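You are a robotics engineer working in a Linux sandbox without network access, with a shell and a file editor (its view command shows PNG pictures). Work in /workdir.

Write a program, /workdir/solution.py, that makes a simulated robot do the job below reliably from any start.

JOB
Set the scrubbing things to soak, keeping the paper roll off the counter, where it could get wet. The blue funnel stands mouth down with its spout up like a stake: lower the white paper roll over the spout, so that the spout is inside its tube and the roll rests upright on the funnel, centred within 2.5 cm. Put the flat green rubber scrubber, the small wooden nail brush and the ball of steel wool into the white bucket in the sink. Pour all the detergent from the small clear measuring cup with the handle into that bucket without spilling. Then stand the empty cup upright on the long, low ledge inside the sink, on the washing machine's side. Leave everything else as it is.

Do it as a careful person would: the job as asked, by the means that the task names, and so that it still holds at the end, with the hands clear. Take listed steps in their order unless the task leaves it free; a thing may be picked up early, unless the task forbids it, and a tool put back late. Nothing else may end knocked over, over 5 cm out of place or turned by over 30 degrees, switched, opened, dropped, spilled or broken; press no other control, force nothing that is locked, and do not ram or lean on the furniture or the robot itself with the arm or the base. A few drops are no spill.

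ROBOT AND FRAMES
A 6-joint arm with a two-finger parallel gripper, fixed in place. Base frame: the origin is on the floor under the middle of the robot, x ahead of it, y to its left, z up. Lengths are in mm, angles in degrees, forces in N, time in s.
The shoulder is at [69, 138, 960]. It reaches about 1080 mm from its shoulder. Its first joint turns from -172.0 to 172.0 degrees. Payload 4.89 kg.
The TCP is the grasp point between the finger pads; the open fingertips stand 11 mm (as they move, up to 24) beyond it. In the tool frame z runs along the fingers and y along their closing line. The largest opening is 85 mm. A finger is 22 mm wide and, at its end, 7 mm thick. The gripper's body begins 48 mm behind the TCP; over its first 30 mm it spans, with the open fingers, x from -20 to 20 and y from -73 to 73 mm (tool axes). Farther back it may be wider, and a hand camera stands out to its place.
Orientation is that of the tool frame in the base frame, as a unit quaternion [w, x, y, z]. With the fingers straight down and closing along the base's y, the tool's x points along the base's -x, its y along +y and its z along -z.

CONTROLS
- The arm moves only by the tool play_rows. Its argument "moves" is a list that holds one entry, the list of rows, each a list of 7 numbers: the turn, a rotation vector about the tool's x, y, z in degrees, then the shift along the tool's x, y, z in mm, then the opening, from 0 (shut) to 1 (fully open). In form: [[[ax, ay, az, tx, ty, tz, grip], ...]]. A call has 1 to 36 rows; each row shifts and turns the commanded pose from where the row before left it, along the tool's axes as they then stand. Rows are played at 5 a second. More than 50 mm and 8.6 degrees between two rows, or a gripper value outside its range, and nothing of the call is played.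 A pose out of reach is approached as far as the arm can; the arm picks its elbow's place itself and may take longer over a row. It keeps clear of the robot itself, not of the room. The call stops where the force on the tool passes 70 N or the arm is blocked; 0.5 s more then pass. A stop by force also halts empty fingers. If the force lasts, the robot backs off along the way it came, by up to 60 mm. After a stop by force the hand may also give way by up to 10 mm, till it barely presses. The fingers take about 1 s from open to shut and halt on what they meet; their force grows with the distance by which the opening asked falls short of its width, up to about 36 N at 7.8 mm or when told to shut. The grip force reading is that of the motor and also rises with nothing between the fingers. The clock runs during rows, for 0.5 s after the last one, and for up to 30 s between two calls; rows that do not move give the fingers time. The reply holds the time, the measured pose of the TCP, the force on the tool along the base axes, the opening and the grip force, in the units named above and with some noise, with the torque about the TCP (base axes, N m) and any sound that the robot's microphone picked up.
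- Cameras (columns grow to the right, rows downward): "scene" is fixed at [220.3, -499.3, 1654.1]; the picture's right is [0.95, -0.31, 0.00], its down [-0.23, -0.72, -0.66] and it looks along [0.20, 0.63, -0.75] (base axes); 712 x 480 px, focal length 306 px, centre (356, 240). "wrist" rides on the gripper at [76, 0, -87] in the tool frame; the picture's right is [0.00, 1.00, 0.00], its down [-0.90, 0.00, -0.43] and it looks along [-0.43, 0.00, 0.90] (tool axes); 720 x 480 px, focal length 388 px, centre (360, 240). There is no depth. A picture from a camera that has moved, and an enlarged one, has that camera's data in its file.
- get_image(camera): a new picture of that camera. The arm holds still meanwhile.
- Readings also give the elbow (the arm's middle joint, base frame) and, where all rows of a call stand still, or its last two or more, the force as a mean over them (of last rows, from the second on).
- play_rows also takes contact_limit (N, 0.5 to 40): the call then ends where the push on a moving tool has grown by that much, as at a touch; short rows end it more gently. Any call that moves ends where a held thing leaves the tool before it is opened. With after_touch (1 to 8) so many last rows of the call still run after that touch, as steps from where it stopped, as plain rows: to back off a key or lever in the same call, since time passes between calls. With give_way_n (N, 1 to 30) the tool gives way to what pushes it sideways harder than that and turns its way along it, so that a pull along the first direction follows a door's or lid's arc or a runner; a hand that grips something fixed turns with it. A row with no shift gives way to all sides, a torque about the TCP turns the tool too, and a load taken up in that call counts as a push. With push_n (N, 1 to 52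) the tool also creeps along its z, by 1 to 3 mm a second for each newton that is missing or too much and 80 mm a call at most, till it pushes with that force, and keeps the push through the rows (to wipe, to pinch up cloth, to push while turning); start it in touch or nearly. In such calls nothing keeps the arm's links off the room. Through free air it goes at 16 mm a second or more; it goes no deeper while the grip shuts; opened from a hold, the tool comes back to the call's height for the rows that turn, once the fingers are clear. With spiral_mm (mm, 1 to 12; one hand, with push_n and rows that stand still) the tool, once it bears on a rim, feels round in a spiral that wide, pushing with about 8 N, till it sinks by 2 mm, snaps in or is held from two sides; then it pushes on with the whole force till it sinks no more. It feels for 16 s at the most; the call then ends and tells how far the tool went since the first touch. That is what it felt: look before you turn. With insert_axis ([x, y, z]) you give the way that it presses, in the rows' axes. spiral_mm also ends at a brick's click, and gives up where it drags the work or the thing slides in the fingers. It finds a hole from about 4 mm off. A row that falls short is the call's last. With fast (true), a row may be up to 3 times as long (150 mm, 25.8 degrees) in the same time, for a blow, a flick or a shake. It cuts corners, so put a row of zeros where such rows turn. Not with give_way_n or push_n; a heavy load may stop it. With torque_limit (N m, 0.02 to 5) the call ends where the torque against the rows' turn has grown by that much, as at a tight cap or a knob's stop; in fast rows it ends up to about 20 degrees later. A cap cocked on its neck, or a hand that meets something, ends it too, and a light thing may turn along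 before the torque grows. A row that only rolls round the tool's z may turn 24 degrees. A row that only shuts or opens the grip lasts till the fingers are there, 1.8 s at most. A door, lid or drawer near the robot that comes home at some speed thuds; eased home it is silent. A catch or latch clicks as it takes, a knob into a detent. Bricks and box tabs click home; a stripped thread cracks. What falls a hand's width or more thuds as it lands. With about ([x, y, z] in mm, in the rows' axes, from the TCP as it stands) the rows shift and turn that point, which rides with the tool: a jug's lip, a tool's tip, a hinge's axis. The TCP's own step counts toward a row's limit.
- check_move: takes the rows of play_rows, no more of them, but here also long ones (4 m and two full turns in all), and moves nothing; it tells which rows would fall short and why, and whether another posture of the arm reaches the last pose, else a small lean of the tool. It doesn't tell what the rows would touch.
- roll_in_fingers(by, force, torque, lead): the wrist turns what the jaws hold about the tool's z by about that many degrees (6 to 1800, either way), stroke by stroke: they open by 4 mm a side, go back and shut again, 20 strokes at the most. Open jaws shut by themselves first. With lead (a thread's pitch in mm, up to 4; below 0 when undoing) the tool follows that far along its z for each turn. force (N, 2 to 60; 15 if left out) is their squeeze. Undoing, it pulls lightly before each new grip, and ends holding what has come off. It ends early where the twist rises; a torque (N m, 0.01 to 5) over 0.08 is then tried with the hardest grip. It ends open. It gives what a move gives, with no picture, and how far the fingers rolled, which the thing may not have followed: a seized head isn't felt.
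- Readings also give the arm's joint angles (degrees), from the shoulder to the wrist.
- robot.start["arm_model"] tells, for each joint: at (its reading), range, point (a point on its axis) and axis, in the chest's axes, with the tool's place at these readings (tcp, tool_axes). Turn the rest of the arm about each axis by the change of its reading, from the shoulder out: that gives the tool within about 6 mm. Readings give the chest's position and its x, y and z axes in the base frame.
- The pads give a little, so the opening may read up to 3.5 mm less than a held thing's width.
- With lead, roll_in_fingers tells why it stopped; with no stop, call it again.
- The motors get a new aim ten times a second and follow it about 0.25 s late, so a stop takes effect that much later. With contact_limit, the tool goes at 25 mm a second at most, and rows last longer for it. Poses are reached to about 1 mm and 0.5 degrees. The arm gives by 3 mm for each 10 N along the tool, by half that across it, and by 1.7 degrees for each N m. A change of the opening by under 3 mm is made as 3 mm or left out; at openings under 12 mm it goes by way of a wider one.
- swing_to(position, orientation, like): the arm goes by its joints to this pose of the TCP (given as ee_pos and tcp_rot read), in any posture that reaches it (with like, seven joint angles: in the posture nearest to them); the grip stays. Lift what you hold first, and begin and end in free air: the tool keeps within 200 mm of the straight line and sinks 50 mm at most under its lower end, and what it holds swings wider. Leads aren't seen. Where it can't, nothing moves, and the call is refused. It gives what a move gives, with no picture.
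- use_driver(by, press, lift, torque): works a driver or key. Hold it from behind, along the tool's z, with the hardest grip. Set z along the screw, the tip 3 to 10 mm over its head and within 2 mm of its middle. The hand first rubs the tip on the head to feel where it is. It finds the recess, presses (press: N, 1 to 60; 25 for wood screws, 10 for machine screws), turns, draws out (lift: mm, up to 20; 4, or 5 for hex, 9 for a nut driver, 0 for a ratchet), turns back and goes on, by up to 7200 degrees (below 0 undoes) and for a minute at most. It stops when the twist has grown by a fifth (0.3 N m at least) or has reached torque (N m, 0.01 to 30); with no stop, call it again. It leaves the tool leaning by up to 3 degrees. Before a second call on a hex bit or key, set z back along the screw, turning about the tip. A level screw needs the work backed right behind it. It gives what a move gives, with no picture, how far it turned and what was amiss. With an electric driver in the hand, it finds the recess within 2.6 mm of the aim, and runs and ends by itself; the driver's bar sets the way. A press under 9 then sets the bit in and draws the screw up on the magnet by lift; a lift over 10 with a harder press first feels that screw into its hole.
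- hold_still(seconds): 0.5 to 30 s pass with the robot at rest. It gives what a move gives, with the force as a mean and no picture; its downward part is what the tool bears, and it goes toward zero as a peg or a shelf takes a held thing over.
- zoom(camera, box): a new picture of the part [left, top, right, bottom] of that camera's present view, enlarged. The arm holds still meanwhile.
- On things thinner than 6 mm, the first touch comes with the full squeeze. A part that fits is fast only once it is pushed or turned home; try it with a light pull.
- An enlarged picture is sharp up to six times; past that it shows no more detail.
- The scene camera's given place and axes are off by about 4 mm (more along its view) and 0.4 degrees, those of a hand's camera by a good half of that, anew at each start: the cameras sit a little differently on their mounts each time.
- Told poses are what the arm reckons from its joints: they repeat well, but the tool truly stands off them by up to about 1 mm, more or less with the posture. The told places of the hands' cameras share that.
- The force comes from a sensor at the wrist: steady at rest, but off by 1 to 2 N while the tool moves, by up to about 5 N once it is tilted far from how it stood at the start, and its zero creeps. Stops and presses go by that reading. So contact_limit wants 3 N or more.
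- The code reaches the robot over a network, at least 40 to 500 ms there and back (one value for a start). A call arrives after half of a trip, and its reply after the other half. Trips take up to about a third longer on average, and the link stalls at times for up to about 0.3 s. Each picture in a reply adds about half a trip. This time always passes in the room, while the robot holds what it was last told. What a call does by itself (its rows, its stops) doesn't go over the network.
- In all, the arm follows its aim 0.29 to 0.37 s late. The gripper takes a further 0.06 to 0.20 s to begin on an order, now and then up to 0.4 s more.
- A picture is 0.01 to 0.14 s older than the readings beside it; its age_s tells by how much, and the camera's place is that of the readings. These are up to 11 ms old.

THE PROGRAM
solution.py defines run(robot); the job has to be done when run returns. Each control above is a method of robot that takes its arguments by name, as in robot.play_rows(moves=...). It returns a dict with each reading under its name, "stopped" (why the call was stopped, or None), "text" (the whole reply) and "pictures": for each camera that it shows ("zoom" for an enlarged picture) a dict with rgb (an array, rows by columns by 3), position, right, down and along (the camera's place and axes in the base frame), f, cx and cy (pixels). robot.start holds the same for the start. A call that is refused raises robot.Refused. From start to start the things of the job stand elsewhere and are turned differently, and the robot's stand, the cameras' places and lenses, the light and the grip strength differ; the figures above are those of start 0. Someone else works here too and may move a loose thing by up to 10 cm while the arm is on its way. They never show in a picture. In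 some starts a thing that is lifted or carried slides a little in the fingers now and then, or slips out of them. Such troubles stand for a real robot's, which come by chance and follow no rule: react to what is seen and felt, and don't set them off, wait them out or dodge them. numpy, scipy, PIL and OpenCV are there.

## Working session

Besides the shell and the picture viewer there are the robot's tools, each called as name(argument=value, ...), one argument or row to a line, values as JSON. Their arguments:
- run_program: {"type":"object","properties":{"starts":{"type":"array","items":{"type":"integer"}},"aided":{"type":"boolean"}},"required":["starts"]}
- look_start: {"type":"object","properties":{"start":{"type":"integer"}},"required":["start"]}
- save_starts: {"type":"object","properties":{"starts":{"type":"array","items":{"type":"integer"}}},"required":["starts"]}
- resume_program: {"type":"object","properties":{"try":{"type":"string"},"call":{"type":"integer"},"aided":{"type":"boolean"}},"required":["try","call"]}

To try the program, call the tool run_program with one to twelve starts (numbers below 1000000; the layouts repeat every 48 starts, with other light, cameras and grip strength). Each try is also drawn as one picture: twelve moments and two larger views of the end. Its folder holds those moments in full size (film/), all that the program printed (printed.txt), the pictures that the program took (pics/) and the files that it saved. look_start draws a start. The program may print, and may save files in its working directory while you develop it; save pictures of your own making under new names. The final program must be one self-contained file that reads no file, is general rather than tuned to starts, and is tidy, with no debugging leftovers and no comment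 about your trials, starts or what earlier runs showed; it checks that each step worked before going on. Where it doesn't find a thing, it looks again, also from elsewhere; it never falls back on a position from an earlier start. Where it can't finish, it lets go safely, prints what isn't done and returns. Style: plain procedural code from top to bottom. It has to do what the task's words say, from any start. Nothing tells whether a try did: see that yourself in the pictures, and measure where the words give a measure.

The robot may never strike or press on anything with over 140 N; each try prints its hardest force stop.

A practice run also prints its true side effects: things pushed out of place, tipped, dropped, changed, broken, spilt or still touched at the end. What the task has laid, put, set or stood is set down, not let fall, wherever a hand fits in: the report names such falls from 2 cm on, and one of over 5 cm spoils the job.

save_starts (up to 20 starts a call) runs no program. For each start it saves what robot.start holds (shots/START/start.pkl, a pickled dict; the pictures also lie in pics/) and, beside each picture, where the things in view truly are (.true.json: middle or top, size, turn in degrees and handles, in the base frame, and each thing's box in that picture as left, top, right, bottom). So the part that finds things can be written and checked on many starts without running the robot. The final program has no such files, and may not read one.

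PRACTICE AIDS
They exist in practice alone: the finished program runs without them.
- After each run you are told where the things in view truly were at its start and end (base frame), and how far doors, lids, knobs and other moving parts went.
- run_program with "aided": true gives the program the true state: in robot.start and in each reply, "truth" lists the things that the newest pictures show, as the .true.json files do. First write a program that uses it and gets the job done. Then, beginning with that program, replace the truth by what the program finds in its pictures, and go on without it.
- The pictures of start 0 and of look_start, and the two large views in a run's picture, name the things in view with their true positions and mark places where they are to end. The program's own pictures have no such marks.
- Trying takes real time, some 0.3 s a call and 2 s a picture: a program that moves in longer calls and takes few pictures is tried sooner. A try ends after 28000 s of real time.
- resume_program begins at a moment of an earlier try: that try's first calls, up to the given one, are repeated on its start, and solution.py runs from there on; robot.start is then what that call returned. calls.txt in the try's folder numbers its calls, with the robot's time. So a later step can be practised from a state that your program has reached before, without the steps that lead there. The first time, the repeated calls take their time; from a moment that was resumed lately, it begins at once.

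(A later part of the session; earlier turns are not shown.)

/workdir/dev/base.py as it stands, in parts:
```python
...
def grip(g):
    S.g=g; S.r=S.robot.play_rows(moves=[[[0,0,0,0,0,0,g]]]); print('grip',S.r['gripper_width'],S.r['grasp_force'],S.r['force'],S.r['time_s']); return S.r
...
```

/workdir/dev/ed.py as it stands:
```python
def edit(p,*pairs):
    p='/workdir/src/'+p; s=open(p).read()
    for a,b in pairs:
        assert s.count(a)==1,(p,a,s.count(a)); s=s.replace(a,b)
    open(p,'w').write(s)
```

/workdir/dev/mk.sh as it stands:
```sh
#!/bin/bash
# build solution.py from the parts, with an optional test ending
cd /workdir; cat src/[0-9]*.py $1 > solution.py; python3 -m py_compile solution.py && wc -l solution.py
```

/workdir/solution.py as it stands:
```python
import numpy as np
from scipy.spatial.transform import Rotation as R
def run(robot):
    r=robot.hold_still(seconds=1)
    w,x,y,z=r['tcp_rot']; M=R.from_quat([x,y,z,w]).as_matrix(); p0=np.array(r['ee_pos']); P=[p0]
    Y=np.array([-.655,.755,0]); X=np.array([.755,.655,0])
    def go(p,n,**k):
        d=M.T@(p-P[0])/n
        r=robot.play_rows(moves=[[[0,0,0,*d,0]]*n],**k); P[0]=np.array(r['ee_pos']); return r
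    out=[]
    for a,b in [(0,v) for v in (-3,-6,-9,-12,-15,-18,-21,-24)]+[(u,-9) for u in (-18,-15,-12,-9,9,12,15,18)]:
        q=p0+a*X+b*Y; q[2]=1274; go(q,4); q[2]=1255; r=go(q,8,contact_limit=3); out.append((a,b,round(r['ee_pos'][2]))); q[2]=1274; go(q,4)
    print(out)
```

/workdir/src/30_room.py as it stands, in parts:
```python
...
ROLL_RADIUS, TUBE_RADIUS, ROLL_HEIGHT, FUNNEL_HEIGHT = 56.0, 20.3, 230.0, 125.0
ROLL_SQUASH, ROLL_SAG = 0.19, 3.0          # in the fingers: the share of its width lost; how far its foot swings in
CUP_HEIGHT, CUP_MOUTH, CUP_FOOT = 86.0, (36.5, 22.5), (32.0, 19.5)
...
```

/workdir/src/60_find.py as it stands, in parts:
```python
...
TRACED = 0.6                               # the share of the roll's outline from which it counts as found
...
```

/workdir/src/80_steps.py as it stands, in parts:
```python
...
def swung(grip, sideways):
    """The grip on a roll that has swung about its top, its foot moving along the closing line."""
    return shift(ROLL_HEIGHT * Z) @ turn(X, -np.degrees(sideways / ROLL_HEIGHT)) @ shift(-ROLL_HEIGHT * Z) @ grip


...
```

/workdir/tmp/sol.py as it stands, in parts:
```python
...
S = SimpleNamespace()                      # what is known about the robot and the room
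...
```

```bash
cd /workdir && cat src/60_find.py
```

```text
# ---------------------------------------------------------------- finding the things

def rings(*sections):
    """Points on rounded oblongs (half length, half width, corner radius, height)."""
    return np.vstack([outline(*section)[0] for section in sections])


def discs(*sections):
    """Points on circles (radius, height)."""
    return rings(*[(radius, radius, radius, z) for radius, z in sections])


SCRUBBER_RIM = [(-46, -29), (-41, -33), (46, -33), (48, -28), (45, 0), (40, 14), (33, 24), (22, 30.5), (8, 33),
                (-6, 32), (-20, 26), (-32, 14), (-42, -1), (-47, -14), (-48, -21)]
HANDLE_KNOTS = [point + discs((radius, -4), (radius, 4)) for point, radius in zip(HANDLE_LINE, (7, 13, 15, 16, 15, 13, 7))]

# What marks each thing in a picture, as convex pieces in its own frame; the turn after which the
# mark repeats; and the score from which it counts as found.
MARKS = {"roll": ([discs((TUBE_RADIUS, ROLL_HEIGHT))], 1, 0.76),
         "funnel": ([discs((57.5, 0), (57, 5), (9, 68)), discs((8.5, 66), (6, FUNNEL_HEIGHT))], 1, 0.6),
         "scrubber": ([np.array([(x, y, z) for x, y in SCRUBBER_RIM for z in (3, 11)], float)], 360, 0.6),
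         "brush": ([rings((47.5, 18, 12, 17), (47.5, 18, 12, 29), (43, 14, 10, 34))], 180, 0.62),
         "tipped brush": ([rings((48, 18, 8, 5), (48, 18, 8, 31))], 180, 0.62),
         "wool": ([discs((25, 2), (35, 12), (35, 23), (25, 33))], 1, 0.48),
         "cup": ([rings((32.4, 19, 18, 18))], 180, 0.65),
         "bucket": ([np.vstack(pair) for pair in zip(HANDLE_KNOTS, HANDLE_KNOTS[1:])], 360, 0.45)}
TRACED = 0.6                               # the share of the roll's outline from which it counts as found


def ramp(values, low, high):
    return np.clip((values - low) / (high - low), 0, 1)


def likeness(name, flat):
    """How much each place of a top view, with a place to each mm, looks like the thing's mark."""
    red, green, blue = np.log(flat + 8).transpose(2, 0, 1)
    light = np.log(flat.mean(2) + 15)

    def blurred(image, mm):
        return cv2.GaussianBlur(image, (0, 0), mm)

    if name == "roll":                                       # the dark tube
        return ramp(cv2.dilate(blurred(light, 3), np.ones((60, 60))) - light, 0.35, 1.1)
    if name == "wool":                                       # a rougher grain than what is around
        grain = np.log(blurred(abs(blurred(light, 0.6) - blurred(light, 2)), 2) + 0.003)
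        return ramp(grain - blurred(grain, 40), 0.1, 0.7)
    if name == "scrubber":                                   # yellowish green
        return ramp(green - blue, 0.2, 0.5) * ramp(green - red, 0.1, 0.3) * ramp(red - blue, -0.15, 0.05)
    if name == "bucket":                                     # the bluish green handle
        return ramp(green - red, 0.2, 0.5) * ramp(green - blue, 0.05, 0.2) * ramp(blue - red, 0, 0.15)
    if name == "tipped brush":                               # wood, and the rough bristles next to it
        wood = likeness("brush", flat)
        return np.maximum(wood, likeness("wool", flat) * ramp(blurred(wood, 14), 0.02, 0.08))
    if name == "brush":                                      # wood
        return ramp(red - blue, 0.25, 0.6) * ramp(red - green, 0.08, 0.2)
    return ramp(blue - red, 0.28, 0.52) * ramp(blue - green, 0.1, 0.3)  # the funnel; the detergent in the cup


def silhouette(cam, pieces, pose, z, step, half):
    """The pieces at `pose` as the camera shows them on the level z, in a square about the pose."""
    mask, eye = np.zeros((2 * half + 1,) * 2, np.uint8), place(cam.pose)
    for piece in pieces:
        points = moved(pose, piece)
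        flat = eye[:2] + (points[:, :2] - eye[:2]) * (eye[2] - z) / np.maximum(eye[2] - points[:, 2:], 20)
        cells = ((flat - place(pose)[:2]) / step + half)[:, ::-1]
        cv2.fillConvexPoly(mask, cv2.convexHull((16 * cells).round().astype(np.int32)), 1, shift=4)
    return mask


def could_rest(points):
    """Whether there is a surface at these points, with nothing fixed right above it."""
    return (room_distance(points - 3 * Z, SLABS) < 3) & (room_distance(points + 22 * Z, SLABS) > 13)


def match(cam, name, pose, reach, step, yaws, resting=False):
    """The pose within `reach` of `pose`, turned by one of `yaws`, at which the thing's mark stands
    out best, and a score for how well it does (1 at most)."""
    pieces = MARKS[name][0]
    points = np.vstack(pieces)
    z, cells = pose[2, 3] + np.average(points[:, 2], weights=norm(points[:, :2]) ** 2), int(reach / step)
    half = int((norm(points[:, :2]).max() + np.ptp(points[:, 2]) + 16) / step)
    span = step * (cells + half) + (step - 1) / 2
    flat, _, seen = top_view(cam, z, place(pose)[:2] - span, place(pose)[:2] + span + 0.5, 1.0)
    evidence, seen = (cv2.resize(image.astype(np.float32), None, fx=1 / step, fy=1 / step, interpolation=cv2.INTER_AREA)
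                      for image in (likeness(name, flat) * seen, seen))
    offsets = step * np.stack(grid(*[np.arange(-cells, cells + 1)] * 2, [0]), 1)
    allowed = could_rest(place(pose) + offsets) if resting else True
    best = pose, 0.0
    for yaw in yaws:
        inside = silhouette(cam, pieces, pose @ turn(Z, yaw), z, step, half)
        if name == "cup" and step < 4:                       # the detergent shows only through the mouth
            inside &= silhouette(cam, [rings((*CUP_MOUTH, 20, CUP_HEIGHT))], pose @ turn(Z, yaw), z, step, half)
        around = (cv2.distanceTransform(1 - inside, cv2.DIST_L2, 5) < 12 / step) - inside
        means = [cv2.matchTemplate(evidence, part, cv2.TM_CCORR)
                 / np.maximum(cv2.matchTemplate(seen, part, cv2.TM_CCORR), max(0.75 * part.sum(), 400 / step ** 2))
                 for part in (inside.astype(np.float32), around.astype(np.float32))]
        score = (means[0] - means[1]).ravel() * allowed
        if score.max() > best[1]:
            best = shift(offsets[score.argmax()]) @ pose @ turn(Z, yaw), score.max()
    return best


def spot(cam, name, pose, reach, resting=False):
    """Search a picture for a thing within `reach` of `pose`, on its level, from coarse to fine."""
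    period = MARKS[name][1]
    rough, hint = match(cam, name, pose, reach, 4, np.arange(0, period, 15), resting)
    if hint < 0.05:
        return rough, 0.0
    pose, _ = match(cam, name, rough, 30, 2, np.arange(0, period, 6))
    pose, score = match(cam, name, pose, 6, 1, np.arange(-8, 9) if period > 1 else [0])
    return pose, score * (0.8 if resting and not could_rest(place(pose)[None])[0] else 1)


def roll_edges(eye):
    """The edges that the roll shows to an eye in its own frame: points and their tangents."""
    paper, tube = ROLL_RADIUS - 1, TUBE_RADIUS + 0.5
    half = np.degrees(np.arccos(min(paper / norm(eye[:2]), 1)))
    feet = paper * turn(Z, heading(eye) + np.array([half, -half]))[:, :3, 0]
    parts = [outline(r, r, r, z, count)[:2] for r, z, count in ((paper, ROLL_HEIGHT, 72), (tube, ROLL_HEIGHT, 36), (paper, 0, 48))]
    parts += [(foot + np.linspace(10, ROLL_HEIGHT - 3, 36)[:, None] * Z, np.tile(Z, (36, 1))) for foot in feet if half > 25]
    points, tangents = (np.vstack(part) for part in zip(*parts))
    shown = (points[:, :2] @ eye[:2] > paper ** 2 - 1) | (points[:, 2] == ROLL_HEIGHT) & (eye[2] > ROLL_HEIGHT + 15)
    return points[shown], tangents[shown]


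def edge_maps(cam):
    """For each of 24 directions: the thin lines where the picture gets brighter that way, faintly too."""
    def streak(degrees, reach):
        ends = np.round(7 + reach * np.outer((1, -1), turn(Z, degrees)[:2, 0])).astype(int)
        return cv2.line(np.zeros((15, 15), np.uint8), *ends.tolist(), 1)

    gradient = np.stack(np.gradient(gaussian_filter(cam.light, 1.3))[::-1], -1)
    maps = []
    for degrees in np.arange(0, 360, 15.0):
        kernel = streak(degrees + 90, 6)
        across, along = (cv2.filter2D(gradient @ axis, -1, kernel / kernel.sum()) for axis in turn(Z, degrees)[:2, :2].T)
        step = (across - abs(along) - abs(cv2.blur(across, (21, 21))) / 2) * (across >= cv2.dilate(across, streak(degrees, 3)))
        maps.append((ramp(step, 0.001, 0.008) + ramp(step, 0, 0.04)).astype(np.float32) / 2)
    return maps


def trace_roll(cam, pose, ranges, held=False):
    """The pose within `ranges` (three shifts, two tilts about the top) of `pose` at which the roll's
    outline best fits a wrist picture, and the share of it that lies on edges."""
    def varied(x):
        return pose @ shift(x[:, :3] + ROLL_HEIGHT * Z) @ turn(X, x[:, 3]) @ turn(Y, x[:, 4]) @ shift(-ROLL_HEIGHT * Z)

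    def shown(x):                                            # a held roll is squashed along the closing line
        return S.pose @ (np.eye(4) - np.diag([0, 1, 0, 0]) * held * (ROLL_SQUASH + x[:, 5, None, None])) @ inverse(S.pose) @ varied(x)

    points, tangents = roll_edges(place(inverse(pose) @ cam.pose))
    either_way = np.where(norm(points[:, :2]) > 40, 1, -0.5)                  # only the tube is sure to be darker
    random, edges, ranges = np.random.default_rng(0), edge_maps(cam), np.r_[ranges, 0.02]
    x = random.triangular(-ranges, 0, ranges, (12000, 6))
    for blur, spread in ((6, 0.16), (4.5, 0.12), (3.5, 0.08), (2.5, 0.05), (2, 0.03), (1.5, 0.015), (1.5, 0)):
        maps, poses = 2.5 * blur * np.array([cv2.GaussianBlur(image, (0, 0), blur) for image in edges]), shown(x)
        pixels = project(cam, moved(poses, points))
        outward = (heading(project(cam, moved(poses, points + 0.1 * tangents)) - pixels) / 15).round().astype(int) + 6
        seen = in_frame(cam, pixels)
        column, row = np.moveaxis(pixels * seen[..., None], -1, 0).astype(int)
        fits = maps[outward % 24, row, column] + either_way * maps[(outward + 12) % 24, row, column]
        score = (np.minimum(fits, 1) * seen).sum(1)
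        best = x[np.argsort(-score)[:60]]
        x = (np.repeat(best, 40, 0) + spread * ranges * random.normal(size=(2400, 6))).clip(-ranges, ranges)
    S.dbg = best[0], shown(best)[0]
    return varied(best)[0], score.max() / max(seen[score.argmax()].sum(), 0.5 * len(points))


def keep(name, pose):
    """Note a thing's pose; of two that look alike, the one nearer to what was known."""
    flipped = MARKS[name][1] == 180 and pose[:3, 0] @ S.things.get(name, pose)[:3, 0] < 0
    S.things[name] = pose @ turn(Z, 180.0 * flipped)
    if name == "roll":
        S.things.pop("unseen", None)


def notice(cam, name):
    """Search a picture for a thing on every surface on which it could lie. True if it is there."""
    if name == "roll" and name in S.things:
        pose, share = trace_roll(cam, S.things[name], (14, 14, 4, 8, 8))
        log("trace", share, place(pose) - place(S.things[name]), tilt(pose))
        if share > TRACED:
            keep(name, shift(moved(pose, [ROLL_HEIGHT * Z])[0] - ROLL_HEIGHT * Z))
            return True
    if name == "bucket":
        found = [spot(cam, name, shift(*SINK_MIDDLE, 0), 200)]
    else:
        levels = (COUNTER,) if name in ("roll", "funnel") else (COUNTER, SINK_RIM, LEDGE, SINK_FLOOR)
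        found = [spot(cam, name, shift(*SINK_MIDDLE, level), 460, True) for level in levels]
    if name == "brush":
        found += [spot(cam, "tipped brush", pose, 20, True) for pose, score in found if 0.25 < score < 0.7]
    if name == "roll" and "funnel" in S.things:
        found.append(spot(cam, name, shift(*place(S.things["funnel"])[:2], SEAT), 30))

    def belief(pose, score):                                 # likelier where it was, less likely down in the sink
        stayed = name in S.things and norm(place(pose) - place(S.things[name])) < 6
        return score + 0.15 * stayed - 0.08 * (0 < pose[2, 3] < COUNTER)

    best = max(found, key=lambda pair: belief(*pair))
    if belief(*best) > MARKS[name][2]:
        keep(name, best[0])
    return belief(*best) > MARKS[name][2]


def notice_changes(cam, besides):
    """Note the other things that a picture shows to have been moved. True if there are any."""
    changed = False
    for name in S.things.keys() & {"funnel", "scrubber", "brush", "wool", "cup"} - S.placed - {besides}:
        if in_view(cam, moved(S.things[name], np.vstack(MARKS[name][0]))).mean() > 0.9:
            pose, score = spot(cam, name, S.things[name], 120, True)
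            if score > MARKS[name][2] + 0.05 and norm(place(pose) - place(S.things[name])) > 12:
                keep(name, pose)
                changed = True
    return changed


def look_down_on(point):
    """A wrist picture of the place around a point, from as nearly above it as the arm can get."""
    x, y, z = point
    inward = np.r_[SINK_MIDDLE - [x + 120, y], 0] / max(norm(SINK_MIDDLE - [x + 120, y]), 150)
    eyes = [(x, y, max(z, SINK_RIM) + height) + aside * inward for aside in (0, 45, 100, 170) for height in (250, 320)]
    return look_at(patch((x - 85, y - 85), (x + 85, y + 85), z), eyes)


def look_into_bucket():
    x, y, _ = place(S.things.get("bucket", shift(*SINK_MIDDLE, 0)))
    return look_at(patch((x - 190, y - 200), (x + 190, y + 200), BUCKET_RIM),
                   [(x + aside, y, z) for z in (1350, 1300) for aside in (-20, -100)])


def find(name):
    """Look for a thing where it was last seen, and then over all the counter and the sink."""
    top = SLABS[name][-1][4] * Z if name in SLABS else 100 * Z
    points = list(np.stack(grid((-130, 70, 260), (-150, 50, 300, 610), [COUNTER]), 1))
    last = [place(S.things[name])] if name in S.things and name != "bucket" else []
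    points.sort(key=lambda point: norm(point - (last + [place(S.pose)])[0]))
    for point in [None] * (name == "bucket") + last + points:
        with suppress(NoWay):
            cam = look_into_bucket() if point is None else look_down_on(point + top)
            notice_changes(cam, name)
            if notice(cam, name):
                return
    raise Trouble("the %s is nowhere to be seen" % name)


def has_moved(name):
    """Whether the scene camera shows a thing far from its known place; it is then noted there."""
    pose, score = spot(snap("scene"), name, S.things[name], 120)
    away = score > MARKS[name][2] + 0.1 and norm(place(pose) - place(S.things[name])) > 22
    if away:
        keep(name, pose)
    return away


def survey():
    """Look over both sides of the sink and into it, to place it exactly and to see what is where."""
    views = {("roll", "funnel"): lambda: look_at(patch((-240, -215), (370, -20), SINK_RIM), [
                 (x, y, z) for z in (1450, 1400) for x, y in ((0, -60), (-80, -40), (-150, 0))]),
             ("bucket",): look_into_bucket,
             ("scrubber", "brush", "wool", "cup"): lambda: look_at(patch((-240, 450), (370, 685), SINK_RIM), [
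                 (x, y, z) for z in (1380, 1320) for x, y in ((40, 520), (-40, 480), (-120, 440))])}
    for names, view in views.items():
        with suppress(NoWay):
            cam = view()
            calibrate(cam)
            move_sink(sink_offset(cam), [cam])
            for name in names:
                notice(cam, name)
    scene = snap("scene")
    S.lens["scene"] = S.lens["scene"] @ inverse(scene.pose) @ inverse(sink_offset(scene)) @ scene.pose
    for name in [name for names in views for name in names if name not in S.things]:
        find(name)
```

```bash
cd /workdir && cat src/70_handle.py src/80_steps.py
```

```text
# ---------------------------------------------------------------- taking and setting down

HEMMED_IN = 9.0                            # the cost of a grasp from which the brush is drawn out first
HAND_MARKS = [(0, 0, 0), CAMERA_BALL[:3]]  # two points by which poses of the hand are compared


def body_balls(name):
    """Small balls on the surface of a thing, in its own frame."""
    balls = [np.c_[outline(half_x - 2, half_y - 2, radius - 2, z, 12)[0], np.full(12, 2.0)]
             for half_x, half_y, radius, bottom, top in SLABS[name]
             for z in np.linspace(bottom + 2, top - 2, int((top - bottom) / 50) + 2)]
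    return np.vstack(balls)


def load_for(name, grip):
    """The balls of a thing in the frame of a tool that holds it at `grip`."""
    balls = body_balls(name)
    return np.c_[moved(inverse(grip), balls[:, :3]), balls[:, 3]]


def rate(ways, opening, load=None, without=(), bias=0.0, least=0.0, enough=40):
    """The cost of each way; infinite where it is blocked, or where enough better ones are known."""
    bias, cost = bias + np.zeros(len(ways)), np.full(len(ways), np.inf)
    for pose in S.failed:                                    # what went wrong once is not tried first again
        bias += 4 * np.maximum(1 - norm(moved(ways[:, -1], HAND_MARKS) - moved(pose, HAND_MARKS)).max(1) / 80, 0)
    usable = np.flatnonzero(unbroken(ways, LEEWAY))
    gap, crowded = crowding(ways[usable, -1], opening, load, without)
    usable = usable[gap >= least][np.argsort((crowded + bias[usable])[gap >= least])]
    for first in range(0, len(usable), 60):
        part = usable[first:first + 60]
        gap, crowded = crowding(ways[part], opening, load, without)
        cost[part] = np.where(gap.min(1) >= least, crowded.max(1) + bias[part], np.inf)
        if np.isfinite(cost).sum() >= enough:
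            break
    return cost


def cheapest(cost, count):
    return [i for i in np.argsort(cost)[:count] if np.isfinite(cost[i])]


def go_to_best(ways, cost, pace=BRISK):
    """Travel to the beginning of the best way that can be got to, and return its index."""
    for i in cheapest(cost, 12):
        with suppress(NoWay):
            travel(ways[i], pace)
            S.chosen.append(ways[i, -1])
            return i
    raise NoWay("no clear way")


def tip_corners(opening):
    return np.stack(grid((-11, 11), np.outer((-1, 1), (opening / 2, opening / 2 + 7)).ravel(), [tip_reach(opening)]), 1)


def lowest_tip(poses, opening):
    """The lowest corner of the fingertips."""
    points = moved(poses, tip_corners(opening))
    return points[np.arange(len(poses)), points[..., 2].argmin(1)]


def roll_grips():
    """Pinches of the roll's wall with one finger in the tube, in the roll's frame."""
    lean, side = grid((0, 12, 24, 35, 45, 55, -12, -24, -35, -45), (1, -1))
    turns, slant, depth = hand(90, lean), np.radians(abs(lean)) + 1e-6, 28 - 0.27 * abs(lean)
    behind, ahead = depth * np.tan(slant), np.minimum(22 * np.cos(slant), depth / np.tan(slant))
    inner = np.sqrt(TUBE_RADIUS ** 2 - (behind + ahead) ** 2 / 4)
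    corner = lowest_tip(turns, 39.0)
    middle = corner[:, 0] + np.sign(corner[:, 0] - moved(turns, [[0, 0, tip_reach(39.0)]])[:, 0, 0]) * (behind - ahead) / 2
    grips = shift(-middle, side * (ROLL_RADIUS + inner) / 2, ROLL_HEIGHT - depth - corner[:, 2]) @ turns
    return SimpleNamespace(grips=grips, opening=ROLL_RADIUS + inner - 11, bias=(lean / 22) ** 2 + 4 * (lean < 0),
                           spins=np.arange(0, 360, 15), widths=(22, 46))


def flat_grips(name):
    """Grips across a low thing with the fingertips just above what it lies on."""
    half_x, half_y = SLABS[name][0][:2]
    ends = (0, -0.4 * half_x, 0.4 * half_x) if name == "brush" else (0,)
    lean, sway, along, across, play = grid(np.arange(-48, 49, 12), (0, -15, 15, -28, 28) if name == "brush" else (0,), ends,
                                           (0, -4, 4, -8, 8), (12, 24))
    opening, turns = np.minimum(2 * half_y + play, OPEN), hand(90, lean, sway)
    pads = moved(turns, [[0, 0, tip_reach(2 * half_y) - 10]])[:, 0]
    low = np.minimum(lowest_tip(turns, SQUEEZED[name])[:, 2], lowest_tip(turns, min(2 * half_y + 24, OPEN))[:, 2])
    grips = shift(along - pads[:, 0], across - pads[:, 1], 2.5 - low) @ turns
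    bias = (lean / 30) ** 2 + (sway / 12) ** 2 + abs(along) / 12 + abs(across) / 6
    return SimpleNamespace(grips=grips, opening=opening, bias=bias, spins=np.arange(0, 360, 15 if name == "wool" else 180),
                           widths=(0.6 * SQUEEZED[name], 2 * half_y + 10))


def cup_width(closing):
    """The width of the cup's mouth along directions in its own frame."""
    return 2 * CUP_MOUTH[1] + 2 * (CUP_MOUTH[0] - CUP_MOUTH[1]) * abs(closing[..., 0])


def cup_grips():
    """Grips across the upper part of the cup, best over its width, with the camera above."""
    lean, depth, yaw = grid(np.arange(0, 71, 10), (20, 34), np.arange(0, 180, 15))
    turns = hand(yaw, -lean)
    pads = moved(turns, [[0, 0, 8]])[:, 0]
    grips = shift(-pads + np.c_[0 * depth, 0 * depth, CUP_HEIGHT - depth]) @ turns
    bias = ((lean - 40) / 30) ** 2 + 0.5 * (depth < 30) + 3 * abs(turns[:, 0, 1])
    return SimpleNamespace(grips=grips, opening=np.minimum(cup_width(turns[:, :3, 1]) + 17, OPEN), bias=bias,
                           spins=np.array([0, 180]), widths=(30, 78))


def plan_grasp(name, choice, later=None):
    """Ways onto a thing, their costs, and the grip and opening of each. `later` gives the cost
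    of what is to be done with a grip."""
    poses = (S.things[name] @ turn(Z, choice.spins) @ choice.grips[:, None]).reshape(-1, 4, 4)
    index = np.repeat(np.arange(len(choice.grips)), len(choice.spins))
    ways, cost = ways_in(poses, -poses[:, :3, 2], 70), np.full(len(poses), np.inf)
    for opening in np.unique(choice.opening.round()):
        part = choice.opening.round()[index] == opening
        cost[part] = rate(ways[part], opening, None, ("roll",) * (name == "roll"), choice.bias[index][part], -0.5, 100)
    if later is not None:
        first, total = cost.reshape(len(choice.grips), -1).min(1), np.full(len(choice.grips), np.inf)
        for i in cheapest(first, 40):
            if first[i] < np.min(first + total) - 1:
                total[i] = later(choice.grips[i])
        cost += total[index]
    return ways, cost, choice.grips[index], choice.opening[index]


def draw_out(name):
    """Press the shut fingertips on a thing that is too hemmed in to grip, and draw it into the open."""
    pose, (half_x, half_y, radius, _, top) = S.things[name], SLABS[name][0]
    moves = 60 * (pose @ turn(Z, [40, -40, 140, -140]))[:, :3, 0]          # mostly lengthwise, or it would roll over
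    rim = moved(pose, outline(half_x, half_y, radius, top)[0])
    room = [room_distance((rim + move * [[[0.5]], [[1]]]).reshape(-1, 3), (name,)).mean() for move in moves]
    move = moves[np.argmax(room * could_rest(place(pose) + moves))]
    yaw, lean = grid(np.arange(0, 360, 15), np.arange(-30, 31, 10))
    turns = hand(yaw, lean)
    poses = shift(place(pose) + (top + 4) * Z - moved(turns, [[0, 0, tip_reach(0)]])[:, 0]) @ turns
    ways = shift([70 * Z, 35 * Z, 0 * Z, move, move + 70 * Z]) @ poses[:, None]
    way = ways[go_to_best(ways, rate(ways, 0.0, None, (name,), (lean / 20) ** 2, 2))]
    set_opening(0)
    glide(shift(15 * Z) @ way[2])
    if feel(shift(-15 * Z) @ way[2], step=2.0):
        play(between(S.pose, shift(move) @ S.pose, np.arange(1, 21) / 20), push_n=5)
    glide(shift(70 * Z) @ S.pose)


def take(name, choice, later=None):
    """Bring the hand before a thing until a look from there shows it in place; grip it and lift it."""
    for _ in range(6):
        ways, cost, grips, openings = plan_grasp(name, choice, later)
        if name == "brush" and cost.min() > HEMMED_IN:
            draw_out(name)
            find(name)
            continue
        i = go_to_best(ways, cost)
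        aimed, cam = S.things[name], snap()
        others_moved = notice_changes(cam, name)
        if not notice(cam, name):
            find(name)
            continue
        change = S.things[name] @ inverse(aimed)
        way, in_place = change @ ways[i], norm(place(S.things[name]) - place(aimed)) < 5 and abs(heading(change[:3, 0])) < 7
        if in_place and not others_moved and unbroken(way, LEEWAY / 2):
            break
    else:
        raise Trouble("the hand cannot be set on the %s" % name)
    set_opening(openings[i])
    glide(way[1], GENTLE)
    if feel(way[-1]) and norm(place(S.pose) - place(way[-1])) > 5:
        raise Trouble("the fingers met something on their way to the %s" % name)
    if not choice.widths[0] < set_opening(0) < choice.widths[1]:
        raise Trouble("the %s is not between the fingers" % name)
    S.held, S.grip, S.load, S.taken_at = name, grips[i], load_for(name, grips[i]), way[-1]
    del S.things[name]
    back_off(100 if name == "roll" else 60, GENTLE)


def let_go():
    """Open the fingers just clear of the held thing, and note where it is."""
    name, S.held, S.load = S.held, None, None
    S.things[name] = S.pose @ inverse(S.grip)
    set_opening(2 * SLABS[name][0][1] + 9 if name == "wool" else S.width + (22 if name == "roll" else 13))


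def set_down(way):
    """Go down a way, and on as far as the arm has room, until the held thing touches.
    Returns the height of its lowest point."""
    direction = (place(way[-1]) - place(way[0])) / norm(place(way[-1]) - place(way[0]))
    beyond = shift(np.arange(0, 31, 2)[:, None] * direction) @ way[-1]
    centres, radii, _ = robot_balls(beyond, S.width, None)
    gaps = room_distance(centres.reshape(-1, 3)).reshape(len(beyond), -1) - radii
    roomy = np.cumprod(gaps[1:, radii > 40].min(1) > 3)
    glide(shift(-50 * direction) @ way[-1])
    if not feel(beyond[roomy.sum()], step=2.0) and roomy.all():
        raise Trouble("the %s found nothing to rest on" % S.held)
    log(S.held, "touch", S.pose[2, 3] - way[-1, 2, 3], "limit", 2 * roomy.sum())
    return moved(S.pose, S.load[:, :3])[:, 2].min()


def put_back():
    """Set the held thing down where it was taken from."""
    way = ways_in(S.taken_at[None], Z, 100 if S.held == "roll" else 60)[0]
    travel(way, CAREFUL)
    set_down(way)
    let_go()
    glide(S.pose @ shift(0, 0, -70), GENTLE)


def roll_has_slid():
    """See how the roll hangs in the fingers. True if that differs from what was known."""
    expected = S.pose @ inverse(S.grip)
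    pose, share = trace_roll(snap(), expected @ shift(-5 * Z), (10, 7, 14, 15, 10), True)
    log("held", share, moved(inverse(expected) @ pose, [0 * Z, ROLL_HEIGHT * Z]).ravel() - [0, 0, 0, 0, 0, 230], tilt(pose))
    log_truth("roll", expected, pose)
    if share < TRACED or norm(place(inverse(expected) @ pose) / [10, 6.5, 10]) < 1:
        return False
    S.grip = inverse(pose) @ S.pose
    S.load = load_for("roll", S.grip)
    return True


def go_over(name, plan, pace):
    """Carry the held thing to the beginning of its best way onto or into another, and return that way."""
    for _ in range(6):
        ways, cost = plan()
        detour = norm(moved(ways[:, 0] - S.pose, HAND_MARKS)).max(1)
        way = ways[go_to_best(ways, cost + np.minimum(detour / 100, 0.7), pace)]
        if has_moved(name):
            if S.held in SCRUBBING:
                find(name)
        elif not (S.held == "roll" and roll_has_slid()):
            return way
    raise Trouble("the %s cannot be brought over the %s" % (S.held, name))


# ---------------------------------------------------------------- the steps of the job

def swung(grip, sideways):
    """The grip on a roll that has swung about its top, its foot moving along the closing line."""
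    return shift(ROLL_HEIGHT * Z) @ turn(X, -np.degrees(sideways / ROLL_HEIGHT)) @ shift(-ROLL_HEIGHT * Z) @ grip


def funnel_ways(grip, clearance=25):
    """Ways that lower the roll over the spout, and their costs. They aim with the foot of the
    squashed tube, and put its top where it springs back to upright."""
    aim = swung(grip, -ROLL_SQUASH * inverse(grip)[1, 3] * grip[1, 1])
    poses = shift(*place(S.things["funnel"])[:2], SEAT) @ turn(Z, np.arange(0, 360, 10)) @ aim
    ways = ways_in(poses, Z, COUNTER + FUNNEL_HEIGHT + clearance - SEAT)
    return ways, rate(ways, 60.0, None, ("funnel", "roll"), least=2)


def roll_is_seated():
    """Whether the roll was last seen at the height of its seat, over the funnel's spout."""
    return all(name in S.things for name in ("roll", "funnel")) and S.things["roll"][2, 3] > SEAT - 20


def stand_roll():
    if not roll_is_seated():
        find("funnel")
    find("roll")
    take("roll", roll_grips(), lambda grip: min(funnel_ways(grip, 45)[1].min(), 4 + funnel_ways(grip)[1].min()))
    S.grip = swung(S.grip, ROLL_SAG * np.sign(S.grip[1, 3]))
    roll_has_slid()
    way = go_over("funnel", lambda: funnel_ways(S.grip), CAREFUL)
    if not feel(shift(-25 * Z) @ way[-1], step=3.0) or S.pose[2, 3] - way[-1, 2, 3] > 35:
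        glide(way[0], GENTLE)
        raise Trouble("the roll did not go down onto the funnel")
    log("roll touch", S.pose[2, 3] - way[-1, 2, 3])
    let_go()
    glide(S.pose @ shift(0, 0, -70), GENTLE)
    open_wide()
    S.things["roll"] = shift(*place(S.things["funnel"])[:2], SEAT)
    if not notice(snap(), "roll"):
        find("roll")
    log("roll off", place(S.things["roll"]) - place(S.things["funnel"]))
    log_truth("roll", S.things["roll"])
    if not roll_is_seated() or norm(place(S.things["roll"] - S.things["funnel"])[:2]) > 30:
        raise Trouble("the roll does not stand upright on the funnel")
    S.things["berth"] = S.things["roll"]
    S.placed |= {"roll", "funnel"}


def pile(points, margin):
    """How high the things in the bucket may lie under each group of points (N, M, 3)."""
    height = np.zeros(len(points))
    for name in S.placed & set(SCRUBBING):
        half_x, half_y, radius, _, top = SLABS[name][0]
        u, v, _ = np.moveaxis(moved(inverse(S.things[name]), points), -1, 0)
        height += top * (rounded(u, v, half_x, half_y, radius).min(1) < margin)
    return height


def ways_to_floor(u, v, yaw, lean, sway):
    """Ways that bring the held thing to places on the bucket's floor, and their costs."""
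    turns = hand(yaw, lean, sway)
    load, tips = moved(turns, S.load[:, :3]), lowest_tip(turns, S.width)
    spots = moved(S.things["bucket"], np.c_[u, v, 0 * u])
    poses = shift(spots - load.mean(1) * [1, 1, 0]) @ turns
    under = moved(poses, np.vstack([S.load[:, :3], tip_corners(S.width)]))
    height = pile(under, -8) - np.minimum(load[..., 2].min(1) - 2, tips[:, 2])
    directions = Z - poses[:, :3, 2]
    ways = ways_in(shift(0, 0, BUCKET_FLOOR + 4 + height) @ poses, directions / norm(directions)[:, None], 350, 12)
    settling = height + load.mean(1)[:, 2] - SLABS[S.held][0][4] / 2
    bias = (settling / 15) ** 2 + (pile(under, 8) / 14) ** 2 / 2 - (S.held != "wool") * norm(np.c_[u, v]) / 100
    return ways, rate(ways, 2 * SLABS[S.held][0][1] + 10, S.load, SCRUBBING, bias, least=2)


def bucket_ways():
    """The same for a coarse choice of places and leans, and then a fine one about the best."""
    coarse = np.array(grid((-70, -35, 0, 35, 70), (-35, 0, 35), np.arange(0, 360, 30), np.arange(-24, 25, 12), (-14, 0, 14)))
    best = coarse[:, cheapest(ways_to_floor(*coarse)[1], 10)]
    fine = np.array(grid((-15, 0, 15), (-12, 0, 12), (-12, 0, 12), (-5, 0, 5), (-5, 0, 5)))
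    return ways_to_floor(*np.hstack([coarse[:, :1]] + [fine + column[:, None] for column in best.T]))


def in_bucket(pose):
    x, y, z = place(inverse(S.things["bucket"]) @ pose)
    return z < BUCKET_RIM - 100 and rounded(x, y, 140, 103, 50) < 0


def soak(name):
    find(name)
    if not in_bucket(S.things[name]):
        take(name, flat_grips(name))
        way = go_over("bucket", bucket_ways, BRISK)
        try:
            if set_down(way) > BUCKET_FLOOR + pile(moved(S.pose[None], S.load[:, :3]), 20)[0] + 26:
                raise Trouble("the hand met something above the bucket's floor")
            let_go()
        finally:
            glide(way[0])
        cam = look_into_bucket()
        notice(cam, "bucket")
        pose, score = spot(cam, name, shift(*place(S.things[name])[:2], BUCKET_FLOOR), 60)
        log(name, "in bucket", score, place(pose) - place(S.things[name]))
        if score < 0.25 or not in_bucket(pose):
            raise Trouble("the %s cannot be seen in the bucket" % name)
        keep(name, pose)
    S.placed.add(name)


def pouring_ways(grip):
    """Ways that tip the cup about the closing line over the bucket, and their costs."""
    yaw, side, height, v = grid(np.arange(0, 360, 15), (1, -1), (910, 950, 990, 1030, 1070), (-25, 0, 25))
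    axis = grip[:3, 1]
    forward = np.cross(axis, Z)
    lips = side[:, None] * forward * cup_width(forward) / 2 + CUP_HEIGHT * Z
    spots = moved(S.things["bucket"], np.c_[0 * v, v, height])
    ways = (shift(spots) @ turn(Z, yaw))[:, None] @ turn(axis, side[:, None] * np.linspace(0, POUR_ANGLE, 7)) @ (shift(-lips) @ grip)[:, None]
    away = (grip[:3, 2] @ forward) * side > -0.05              # the stream must not run toward the hand
    bias = (height - 910) / 60 + abs(v) / 50
    return ways[away], rate(ways[away], cup_width(axis), load_for("cup", grip), ("cup",), bias[away], 5, 15)


def ledge_ways(grip):
    """Ways that lower the cup upright onto the ledge, and their costs."""
    x, y, yaw = grid((0, -40, 40), (2, 8, 14), np.arange(0, 360, 15))
    ways = ways_in(shift(x, y, LEDGE + 4) @ turn(Z, yaw) @ grip, Z, 130, 6)
    overhang = np.maximum(y + np.hypot(*(CUP_FOOT * np.c_[np.sin(np.radians(yaw)), np.cos(np.radians(yaw))]).T) - 33, 0)
    opening = min(cup_width(grip[:3, 1]) + 13, OPEN)
    return ways, rate(ways, opening, load_for("cup", grip), ("cup",), overhang / 3 + abs(x) / 60 + y / 14, 2, 15)


def pour():
    find("cup")
    take("cup", cup_grips(), lambda grip: pouring_ways(grip)[1].min() + ledge_ways(grip)[1].min())
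    way = go_over("bucket", lambda: pouring_ways(S.grip), CAREFUL)
    path = np.concatenate([leg(a, b)[:-1] for a, b in zip(way, way[1:])] + [way[-1:]])
    for seconds in (6, 15):
        try:
            follow([path], POURING)
            pause(seconds)
        finally:
            reached = norm((path - S.pose)[:, :3, 2]).argmin()
            follow([path[max(reached, 1)::-1]], GENTLE)
        score = spot(snap(), "cup", S.pose @ inverse(S.grip), 8)[1]
        log("cup left", score)
        if score < 0.4:
            S.poured = True
            return
    raise Trouble("there is still detergent in the cup")


def cup_stands():
    """Whether a look from above shows the cup's mouth over its bottom where it was set down."""
    pose = shift(*place(S.things["cup"])[:2], LEDGE) @ turn(Z, heading(S.things["cup"][:3, 0]))
    points, tangents, outward = outline(36, 21.8, 20, CUP_HEIGHT)
    edges = [np.vstack(pair) for pair in zip((points, tangents, -outward), outline(29, 17, 15, 3))]
    cam = look_down_on(place(pose) + CUP_HEIGHT * Z)
    shares = [fit_edges(cam, lambda x: placed(pose @ shift(along * X) @ nudge(x), *edges), np.full(3, 8.0), (9, 5, 4), 0.03)[1]
              for along in (0, -12, 12)]
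    log("cup stands", *shares)
    return max(shares) > 0.42


def stand_cup():
    if not (S.held == "cup" and S.poured):
        raise Hopeless("the emptied cup is not in the hand")
    ways, cost = ledge_ways(S.grip)
    way = ways[go_to_best(ways, cost, CAREFUL)]
    if set_down(way) > LEDGE + 32:
        raise Trouble("the cup met something above the ledge")
    let_go()
    back_off(130, GENTLE)
    if not cup_stands():
        raise Hopeless("the cup cannot be seen upright on the ledge")


def get_clear():
    """After trouble: loosen the fingers if they hold nothing, and back away."""
    if not S.held:
        set_opening(max(S.opening, S.width + 12))
    back_off(30 if S.held else 60, GENTLE)


def attempt(step, *arguments):
    """Do a step, starting it afresh after trouble. True if it worked."""
    S.failed, S.chosen = [], []
    for _ in range(4):
        try:
            if S.held and not S.poured:
                put_back()
            step(*arguments)
            return True
        except (Trouble, S.robot.Refused) as trouble:
            print("trouble:", trouble)
            S.failed += S.chosen[-1:]
            if isinstance(trouble, Hopeless):
                break
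        with suppress(Trouble, S.robot.Refused):
            get_clear()
    return False


def run(robot):
    steps = {"look the sink over": (survey,),
             "stand the roll on the funnel": (stand_roll,),
             "put the scrubber into the bucket": (soak, "scrubber"),
             "put the nail brush into the bucket": (soak, "brush"),
             "put the steel wool into the bucket": (soak, "wool"),
             "pour the detergent into the bucket": (pour,),
             "stand the cup on the ledge": (stand_cup,)}
    if not get_bearings(robot):
        print("not done: anything, for the sink cannot be seen")
        return
    for text, step in steps.items():
        if not attempt(*step):
            print("not done:", text)
    with suppress(Trouble):
        if S.held:
            put_back()
        travel([shift(-60, 280, 1250) @ hand(90)])
```

```bash
cd /workdir && cat dev/t30b.py dev/dry.py dev/ed.py dev/x_roll.py; ls runs | tail -12
```

```text
from t30 import *
E=[];neg=[]
for tag,cam,k,nom,g in cases():
    c=moved(inverse(S.sink),[k['centre']])[0]; ex=S.pose@inverse(swung(g,3*np.sign(g[1,3])))
    P,share=trace_roll(cam,ex@shift(-5*Z),(10,7,14,15,10),True)
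    R=nom[:3,:3].T; e=R@(moved(P,[115*Z])[0]-c); E.append(e); sg=[1,np.sign(g[1,3]),1]
    print(tag[9:],'L',round(180-tilt(g)),'%.2f'%share,'n',((R@(moved(ex,[115*Z])[0]-c))*sg).round(),'err',(e*sg).round(),'foot',(place(inverse(ex)@P)*sg).round(),'%.1f'%norm(place(inverse(ex)@P)/[10,6.5,10]))
    neg.append(trace_roll(cam,ex@shift(0,45*sg[1],-5),(10,7,14,15,10),True)[1])
print(np.mean(E,0),np.std(E,0)); print(np.round(np.sort(neg)*100))
"""planning only: python3 dry.py seed start..."""
from off import *
import io,contextlib
seed=int(sys.argv[1])
class Refused(Exception): pass
TRACK={}
def play(poses,**o):
    S.pose=poses[-1].copy(); TRACK['rows']+=len(poses); return {'stopped':None}
def feel(goal,limit=4,step=4):
    if S.held:
        for p in leg(S.pose,goal)[1:] if 0 else between(S.pose,goal,np.linspace(0,1,60)):
            S.pose=p
            low=moved(p,S.load[:,:3]); floor=SEAT+2 if S.held=='roll' and norm(low.mean(0)[:2]-place(S.things['funnel'])[:2])<30 else None
            if floor and low[:,2].min()<floor or not floor and room_distance(low,SLABS).min()<2: break
        return True
    S.pose=goal; return S.opening==0
def set_opening(o):
    S.opening=float(np.clip(o,0,OPEN)); S.width=S.opening if o>0 else SQUEEZED.get(TRACK['name'],0)+ (0 if TRACK['name']!='cup' else 0); return S.width
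_take=sol.take
def take(name,*a):
    TRACK['name']=name; r=_take(name,*a)
    if name=='cup': S.width=cup_width(S.grip[:3,1])-4
    return r
def draw_out(name):
    _draw(name); pose=S.things[name]; S.things[name]=shift(*(place(S.pose)[:2]-place(pose)[:2]),0)@pose; print('drawn')
_draw=sol.draw_out
def find(name):
    top = SLABS[name][-1][4] * Z
    try: look_down_on(place(S.things[name])+top)
    except NoWay: print('cannot look at',name)
def stands():
    look_down_on(place(S.things['cup'])+86*Z); return True
for k,v in dict(play=play,feel=feel,set_opening=set_opening,take=take,draw_out=draw_out,pause=lambda s:None,arm_agrees=lambda p:True,snap=lambda *a:None,
    notice=lambda *a:True,notice_changes=lambda *a:False,has_moved=lambda n:False,find=find,cup_stands=stands,log=lambda *a:None,
    trace_roll=lambda cam,pose,*a,**k:(pose,1.0),
    spot=lambda cam,name,pose,*a:(pose,0.0 if name=='cup' else 1.0)).items(): setattr(sol,k,v)
def scatter(rng):
    for name in rng.permutation(['funnel','roll','scrubber','brush','wool','cup'])[:3]:
        for _ in range(60):
            a=rng.uniform(0,7); P=shift(*(rng.uniform(40,100)*np.array([np.cos(a),np.sin(a)])),0)@S.things[name]@turn(Z,rng.uniform(-20,20))
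            b=moved(P,body_balls(name)[:,:3]); foot=b[b[:,2]<P[2,3]+3]
            if room_distance(b+5*Z,(name,)).min()>4 and (room_distance(foot-5*Z,SLABS)<3).mean()>.7: S.things[name]=P; break
for s in map(int,sys.argv[2:]):
    t=time.time(); setup(s); st=start(s); S.robot=SimpleNamespace(Refused=Refused); S.opening=S.width=OPEN; S.held=S.load=None; S.placed=set(); S.poured=False
    S.lens={'wrist':np.eye(4)}; note(st); S.mount=inverse(S.pose)@camera(st['pictures']['wrist'],'wrist').pose; TRACK['rows']=0
    if seed: scatter(np.random.default_rng(seed*100+s))
    start_things=dict(S.things)
    out=io.StringIO()
    with contextlib.redirect_stdout(out):
        look_into_bucket()
        for st in ((stand_roll,),(soak,'scrubber'),(soak,'brush'),(soak,'wool'),(pour,),(stand_cup,)):
            if not attempt(*st): print('FAILED',st[0].__name__,*st[1:],place(start_things[st[1] if st[1:] else 'roll' if st[0] is stand_roll else 'cup']))
    txt=out.getvalue().replace('trouble: ','').strip().replace('\n','; ')
    print(seed,s,'rows',TRACK['rows'],'cpu',round(time.time()-t),txt,flush=True)
def edit(p,*pairs):
    p='/workdir/src/'+p; s=open(p).read()
    for a,b in pairs:
        assert s.count(a)==1,(p,a,s.count(a)); s=s.replace(a,b)
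    open(p,'w').write(s)


def run(robot):
    get_bearings(robot)
    attempt(survey)
    print(attempt(stand_roll))
034_start30
035_start15
036_start9
037_start1
037_start15
037_start21
037_start24
037_start30
037_start5
037_start9
038_start5
039_start5
```

```bash
cd /workdir/dev && python3 - <<'E'
from ed import edit
edit('30_room.py',("ROLL_SQUASH, ROLL_SAG = 0.19, 3.0          # in the fingers: the share of its width lost; how far its foot swings in",
"ROLL_SQUASH = 0.19                         # the share of its width that the roll loses in the fingers"))
edit('80_steps.py',("    S.grip = swung(S.grip, ROLL_SAG * np.sign(S.grip[1, 3]))\n",""))
edit('60_find.py',("TRACED = 0.6                               # the share of the roll's outline from which it counts as found\n",
"TRACED, TRACED_HELD = 0.56, 0.46           # the share of the roll's outline from which it counts as found\n"))
edit('70_handle.py',("share < TRACED or","share < TRACED_HELD or"))
E
sed -i 's/swung(g,3\*np.sign(g\[1,3\]))/g/' t30b.py
sed -i 's/log=lambda \*a:None,/log=lambda *a:None,log_truth=lambda *a:None,/; s/trace_roll=lambda cam,pose,\*a,\*\*k:(pose,1.0)/trace_roll=lambda cam,pose,*a,**k:(pose@shift(5*Z),1.0)/' dry.py
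./mk.sh; cat off.py | head -40; OMP_NUM_THREADS=1 python3 t30b.py
```

```text
1443 solution.py
import sys,glob,types,json,pickle,os,time
sys.path.insert(0,'/workdir/dev')
import numpy as np, cv2
from mont import mont
np.set_printoptions(suppress=True,precision=1,linewidth=160)
def source(): return ''.join(open(f).read() for f in sorted(glob.glob('/workdir/src/[0-9]*.py')))
open('/workdir/tmp/sol.py','w').write(source()); sys.path.insert(0,'/workdir/tmp')
from sol import *
import sol
NAMES={'kitchen roll':'roll','funnel':'funnel','silicone scrubber':'scrubber','bucket':'bucket','nail brush':'brush','steel scourer':'wool','measuring cup':'cup'}
def truth(s):
    d={}
    for c in ('scene','wrist'):
        for t in json.load(open(f'/workdir/shots/{s}/pics/000_{c}.true.json'))['things']: d[t['name']]=t
    return d
def start(s): return pickle.load(open(f'/workdir/shots/{s}/start.pkl','rb'))
def true_sink(s):
    l=truth(s)['sink ledge']; return shift(*l['top'][:2],0)@turn(Z,l['yaw']+90)
def true_things(s):
    K=true_sink(s);out={}
    for n,t in truth(s).items():
        if n in NAMES:
            P=inverse(K)@shift(*t['centre'][:2],0 if n=='bucket' else t['foot_top_z'][0])@turn(Z,t['yaw'])
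            if n=='funnel': P=P@shift(-10,0,0)
            if n=='silicone scrubber': P=shift(278,494,928)@turn(Z,156)
            out[NAMES[n]]=P
    return out
def setup(s):
    S.failed=[]
    S.sink=true_sink(s); S.arm=inverse(S.sink)@shift(60,0,960); S.things=true_things(s)
1 1 L 12 0.62 n [-1.  2. -0.] err [-2.  1. -0.] foot [-1. -3.  0.] 0.5
1 2 L 12 0.66 n [-1.  1. -0.] err [-2. -0.  1.] foot [-1. -3.  1.] 0.5
15 1 L 55 0.72 n [-1. -1.  1.] err [ 1. -1.  1.] foot [ 2.  3. -1.] 0.5
15 2 L 55 0.78 n [-0. -2.  3.] err [-0. -0.  0.] foot [-2.  4. -2.] 0.7
21 1 L 45 0.51 n [ 2. -2.  4.] err [2. 2. 0.] foot [-0. 11. -3.] 1.8
21 2 L 45 0.50 n [ 2. -2.  4.] err [1. 1. 0.] foot [-3.  9. -4.] 1.4
21 3 L 45 0.51 n [ 3. -2.  4.] err [ 3.  2. -0.] foot [ 0. 11. -4.] 1.7
21 4 L 45 0.50 n [ 2. -2.  3.] err [ 2.  3. -1.] foot [-1. 12. -4.] 1.9
21 6 L 45 0.59 n [-14.  16.  -2.] err [ 1. -1.  1.] foot [ 30. -34.   5.] 6.0
21 7 L 45 0.57 n [ -8. -12.  -1.] err [-0.  3.  0.] foot [16. 30.  3.] 4.9
21 8 L 45 0.57 n [ -7. -12.  -0.] err [0. 1. 1.] foot [16. 28.  2.] 4.5
24 1 L 24 0.53 n [-1.  2.  0.] err [ 1. -2. -1.] foot [ 4. -6. -1.] 1.0
24 2 L 24 0.62 n [-1.  1.  0.] err [-1. -0. -0.] foot [ 0. -2. -1.] 0.3
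24 3 L 24 0.60 n [-2.  1. -0.] err [-1. -1. -1.] foot [ 1. -4. -1.] 0.7
30 1 L 35 0.62 n [-7.  0.  4.] err [-4. -1.  1.] foot [ 7. -2. -4.] 0.8
30 2 L 35 0.65 n [ 0.  0. -1.] err [-2. -1.  0.] foot [-2. -2.  1.] 0.4
30 3 L 35 0.55 n [-2.  1. -0.] err [-0. -1.  0.] foot [ 4. -1.  0.] 0.5
5 1 L 0 0.54 n [ 1.  1. -0.] err [ 3. -2. -2.] foot [ 3. -5. -2.] 0.9
5 2 L 0 0.58 n [1. 1. 1.] err [ 1.  0. -0.] foot [ 1. -1. -1.] 0.2
5 3 L 0 0.54 n [ 1.  1. -1.] err [ 3. -2. -1.] foot [ 3. -5.  0.] 0.8
5 4 L 0 0.61 n [ 1.  1. -1.] err [ 2. -1. -2.] foot [ 1. -2. -1.] 0.4
5 5 L 0 0.51 n [0. 1. 1.] err [1. 0. 2.] foot [1. 1. 1.] 0.2
5 6 L 0 0.60 n [-0.  0.  1.] err [-0. -2. -1.] foot [-0. -2. -1.] 0.3
9 1 L 35 0.61 n [-0.  2. -1.] err [ 0. -1. -2.] foot [ 0. -6. -1.] 0.9
9 2 L 35 0.61 n [-1.  2. -1.] err [ 2. -0. -3.] foot [ 3. -5. -2.] 0.8
30 L 35 0.61 n [ 6. -7. 11.] err [-5. -2.  1.] foot [-18.  15. -10.] 3.1
30 L 35 0.57 n [  4. -15.  14.] err [-5. -4.  0.] foot [-17.  23. -13.] 4.1
15 L 55 0.68 n [ -8. -20.  10.] err [1. 1. 0.] foot [11. 45. -7.] 7.0
9 L 35 0.57 n [-9. -3.  2.] err [ 3. -0. -2.] foot [21.  7. -3.] 2.4
[ 0.2  0.2 -0.3] [2.2 1.6 1. ]
[14. 16. 17. 18. 22. 22. 23. 24. 24. 24. 25. 25. 25. 26. 26. 27. 27. 27. 27. 28. 28. 28. 29. 29. 29. 31. 34. 37. 44.]
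```

```bash
cd /workdir && dev/mk.sh dev/x_roll.py && cd dev && (OMP_NUM_THREADS=1 nohup sh -c 'python3 dry.py 0 $(seq 0 35) > ../tmp/dry0.txt 2>&1' >/dev/null 2>&1 &) ; ls ../shots | wc -l
```

```text
1449 solution.py
36
```

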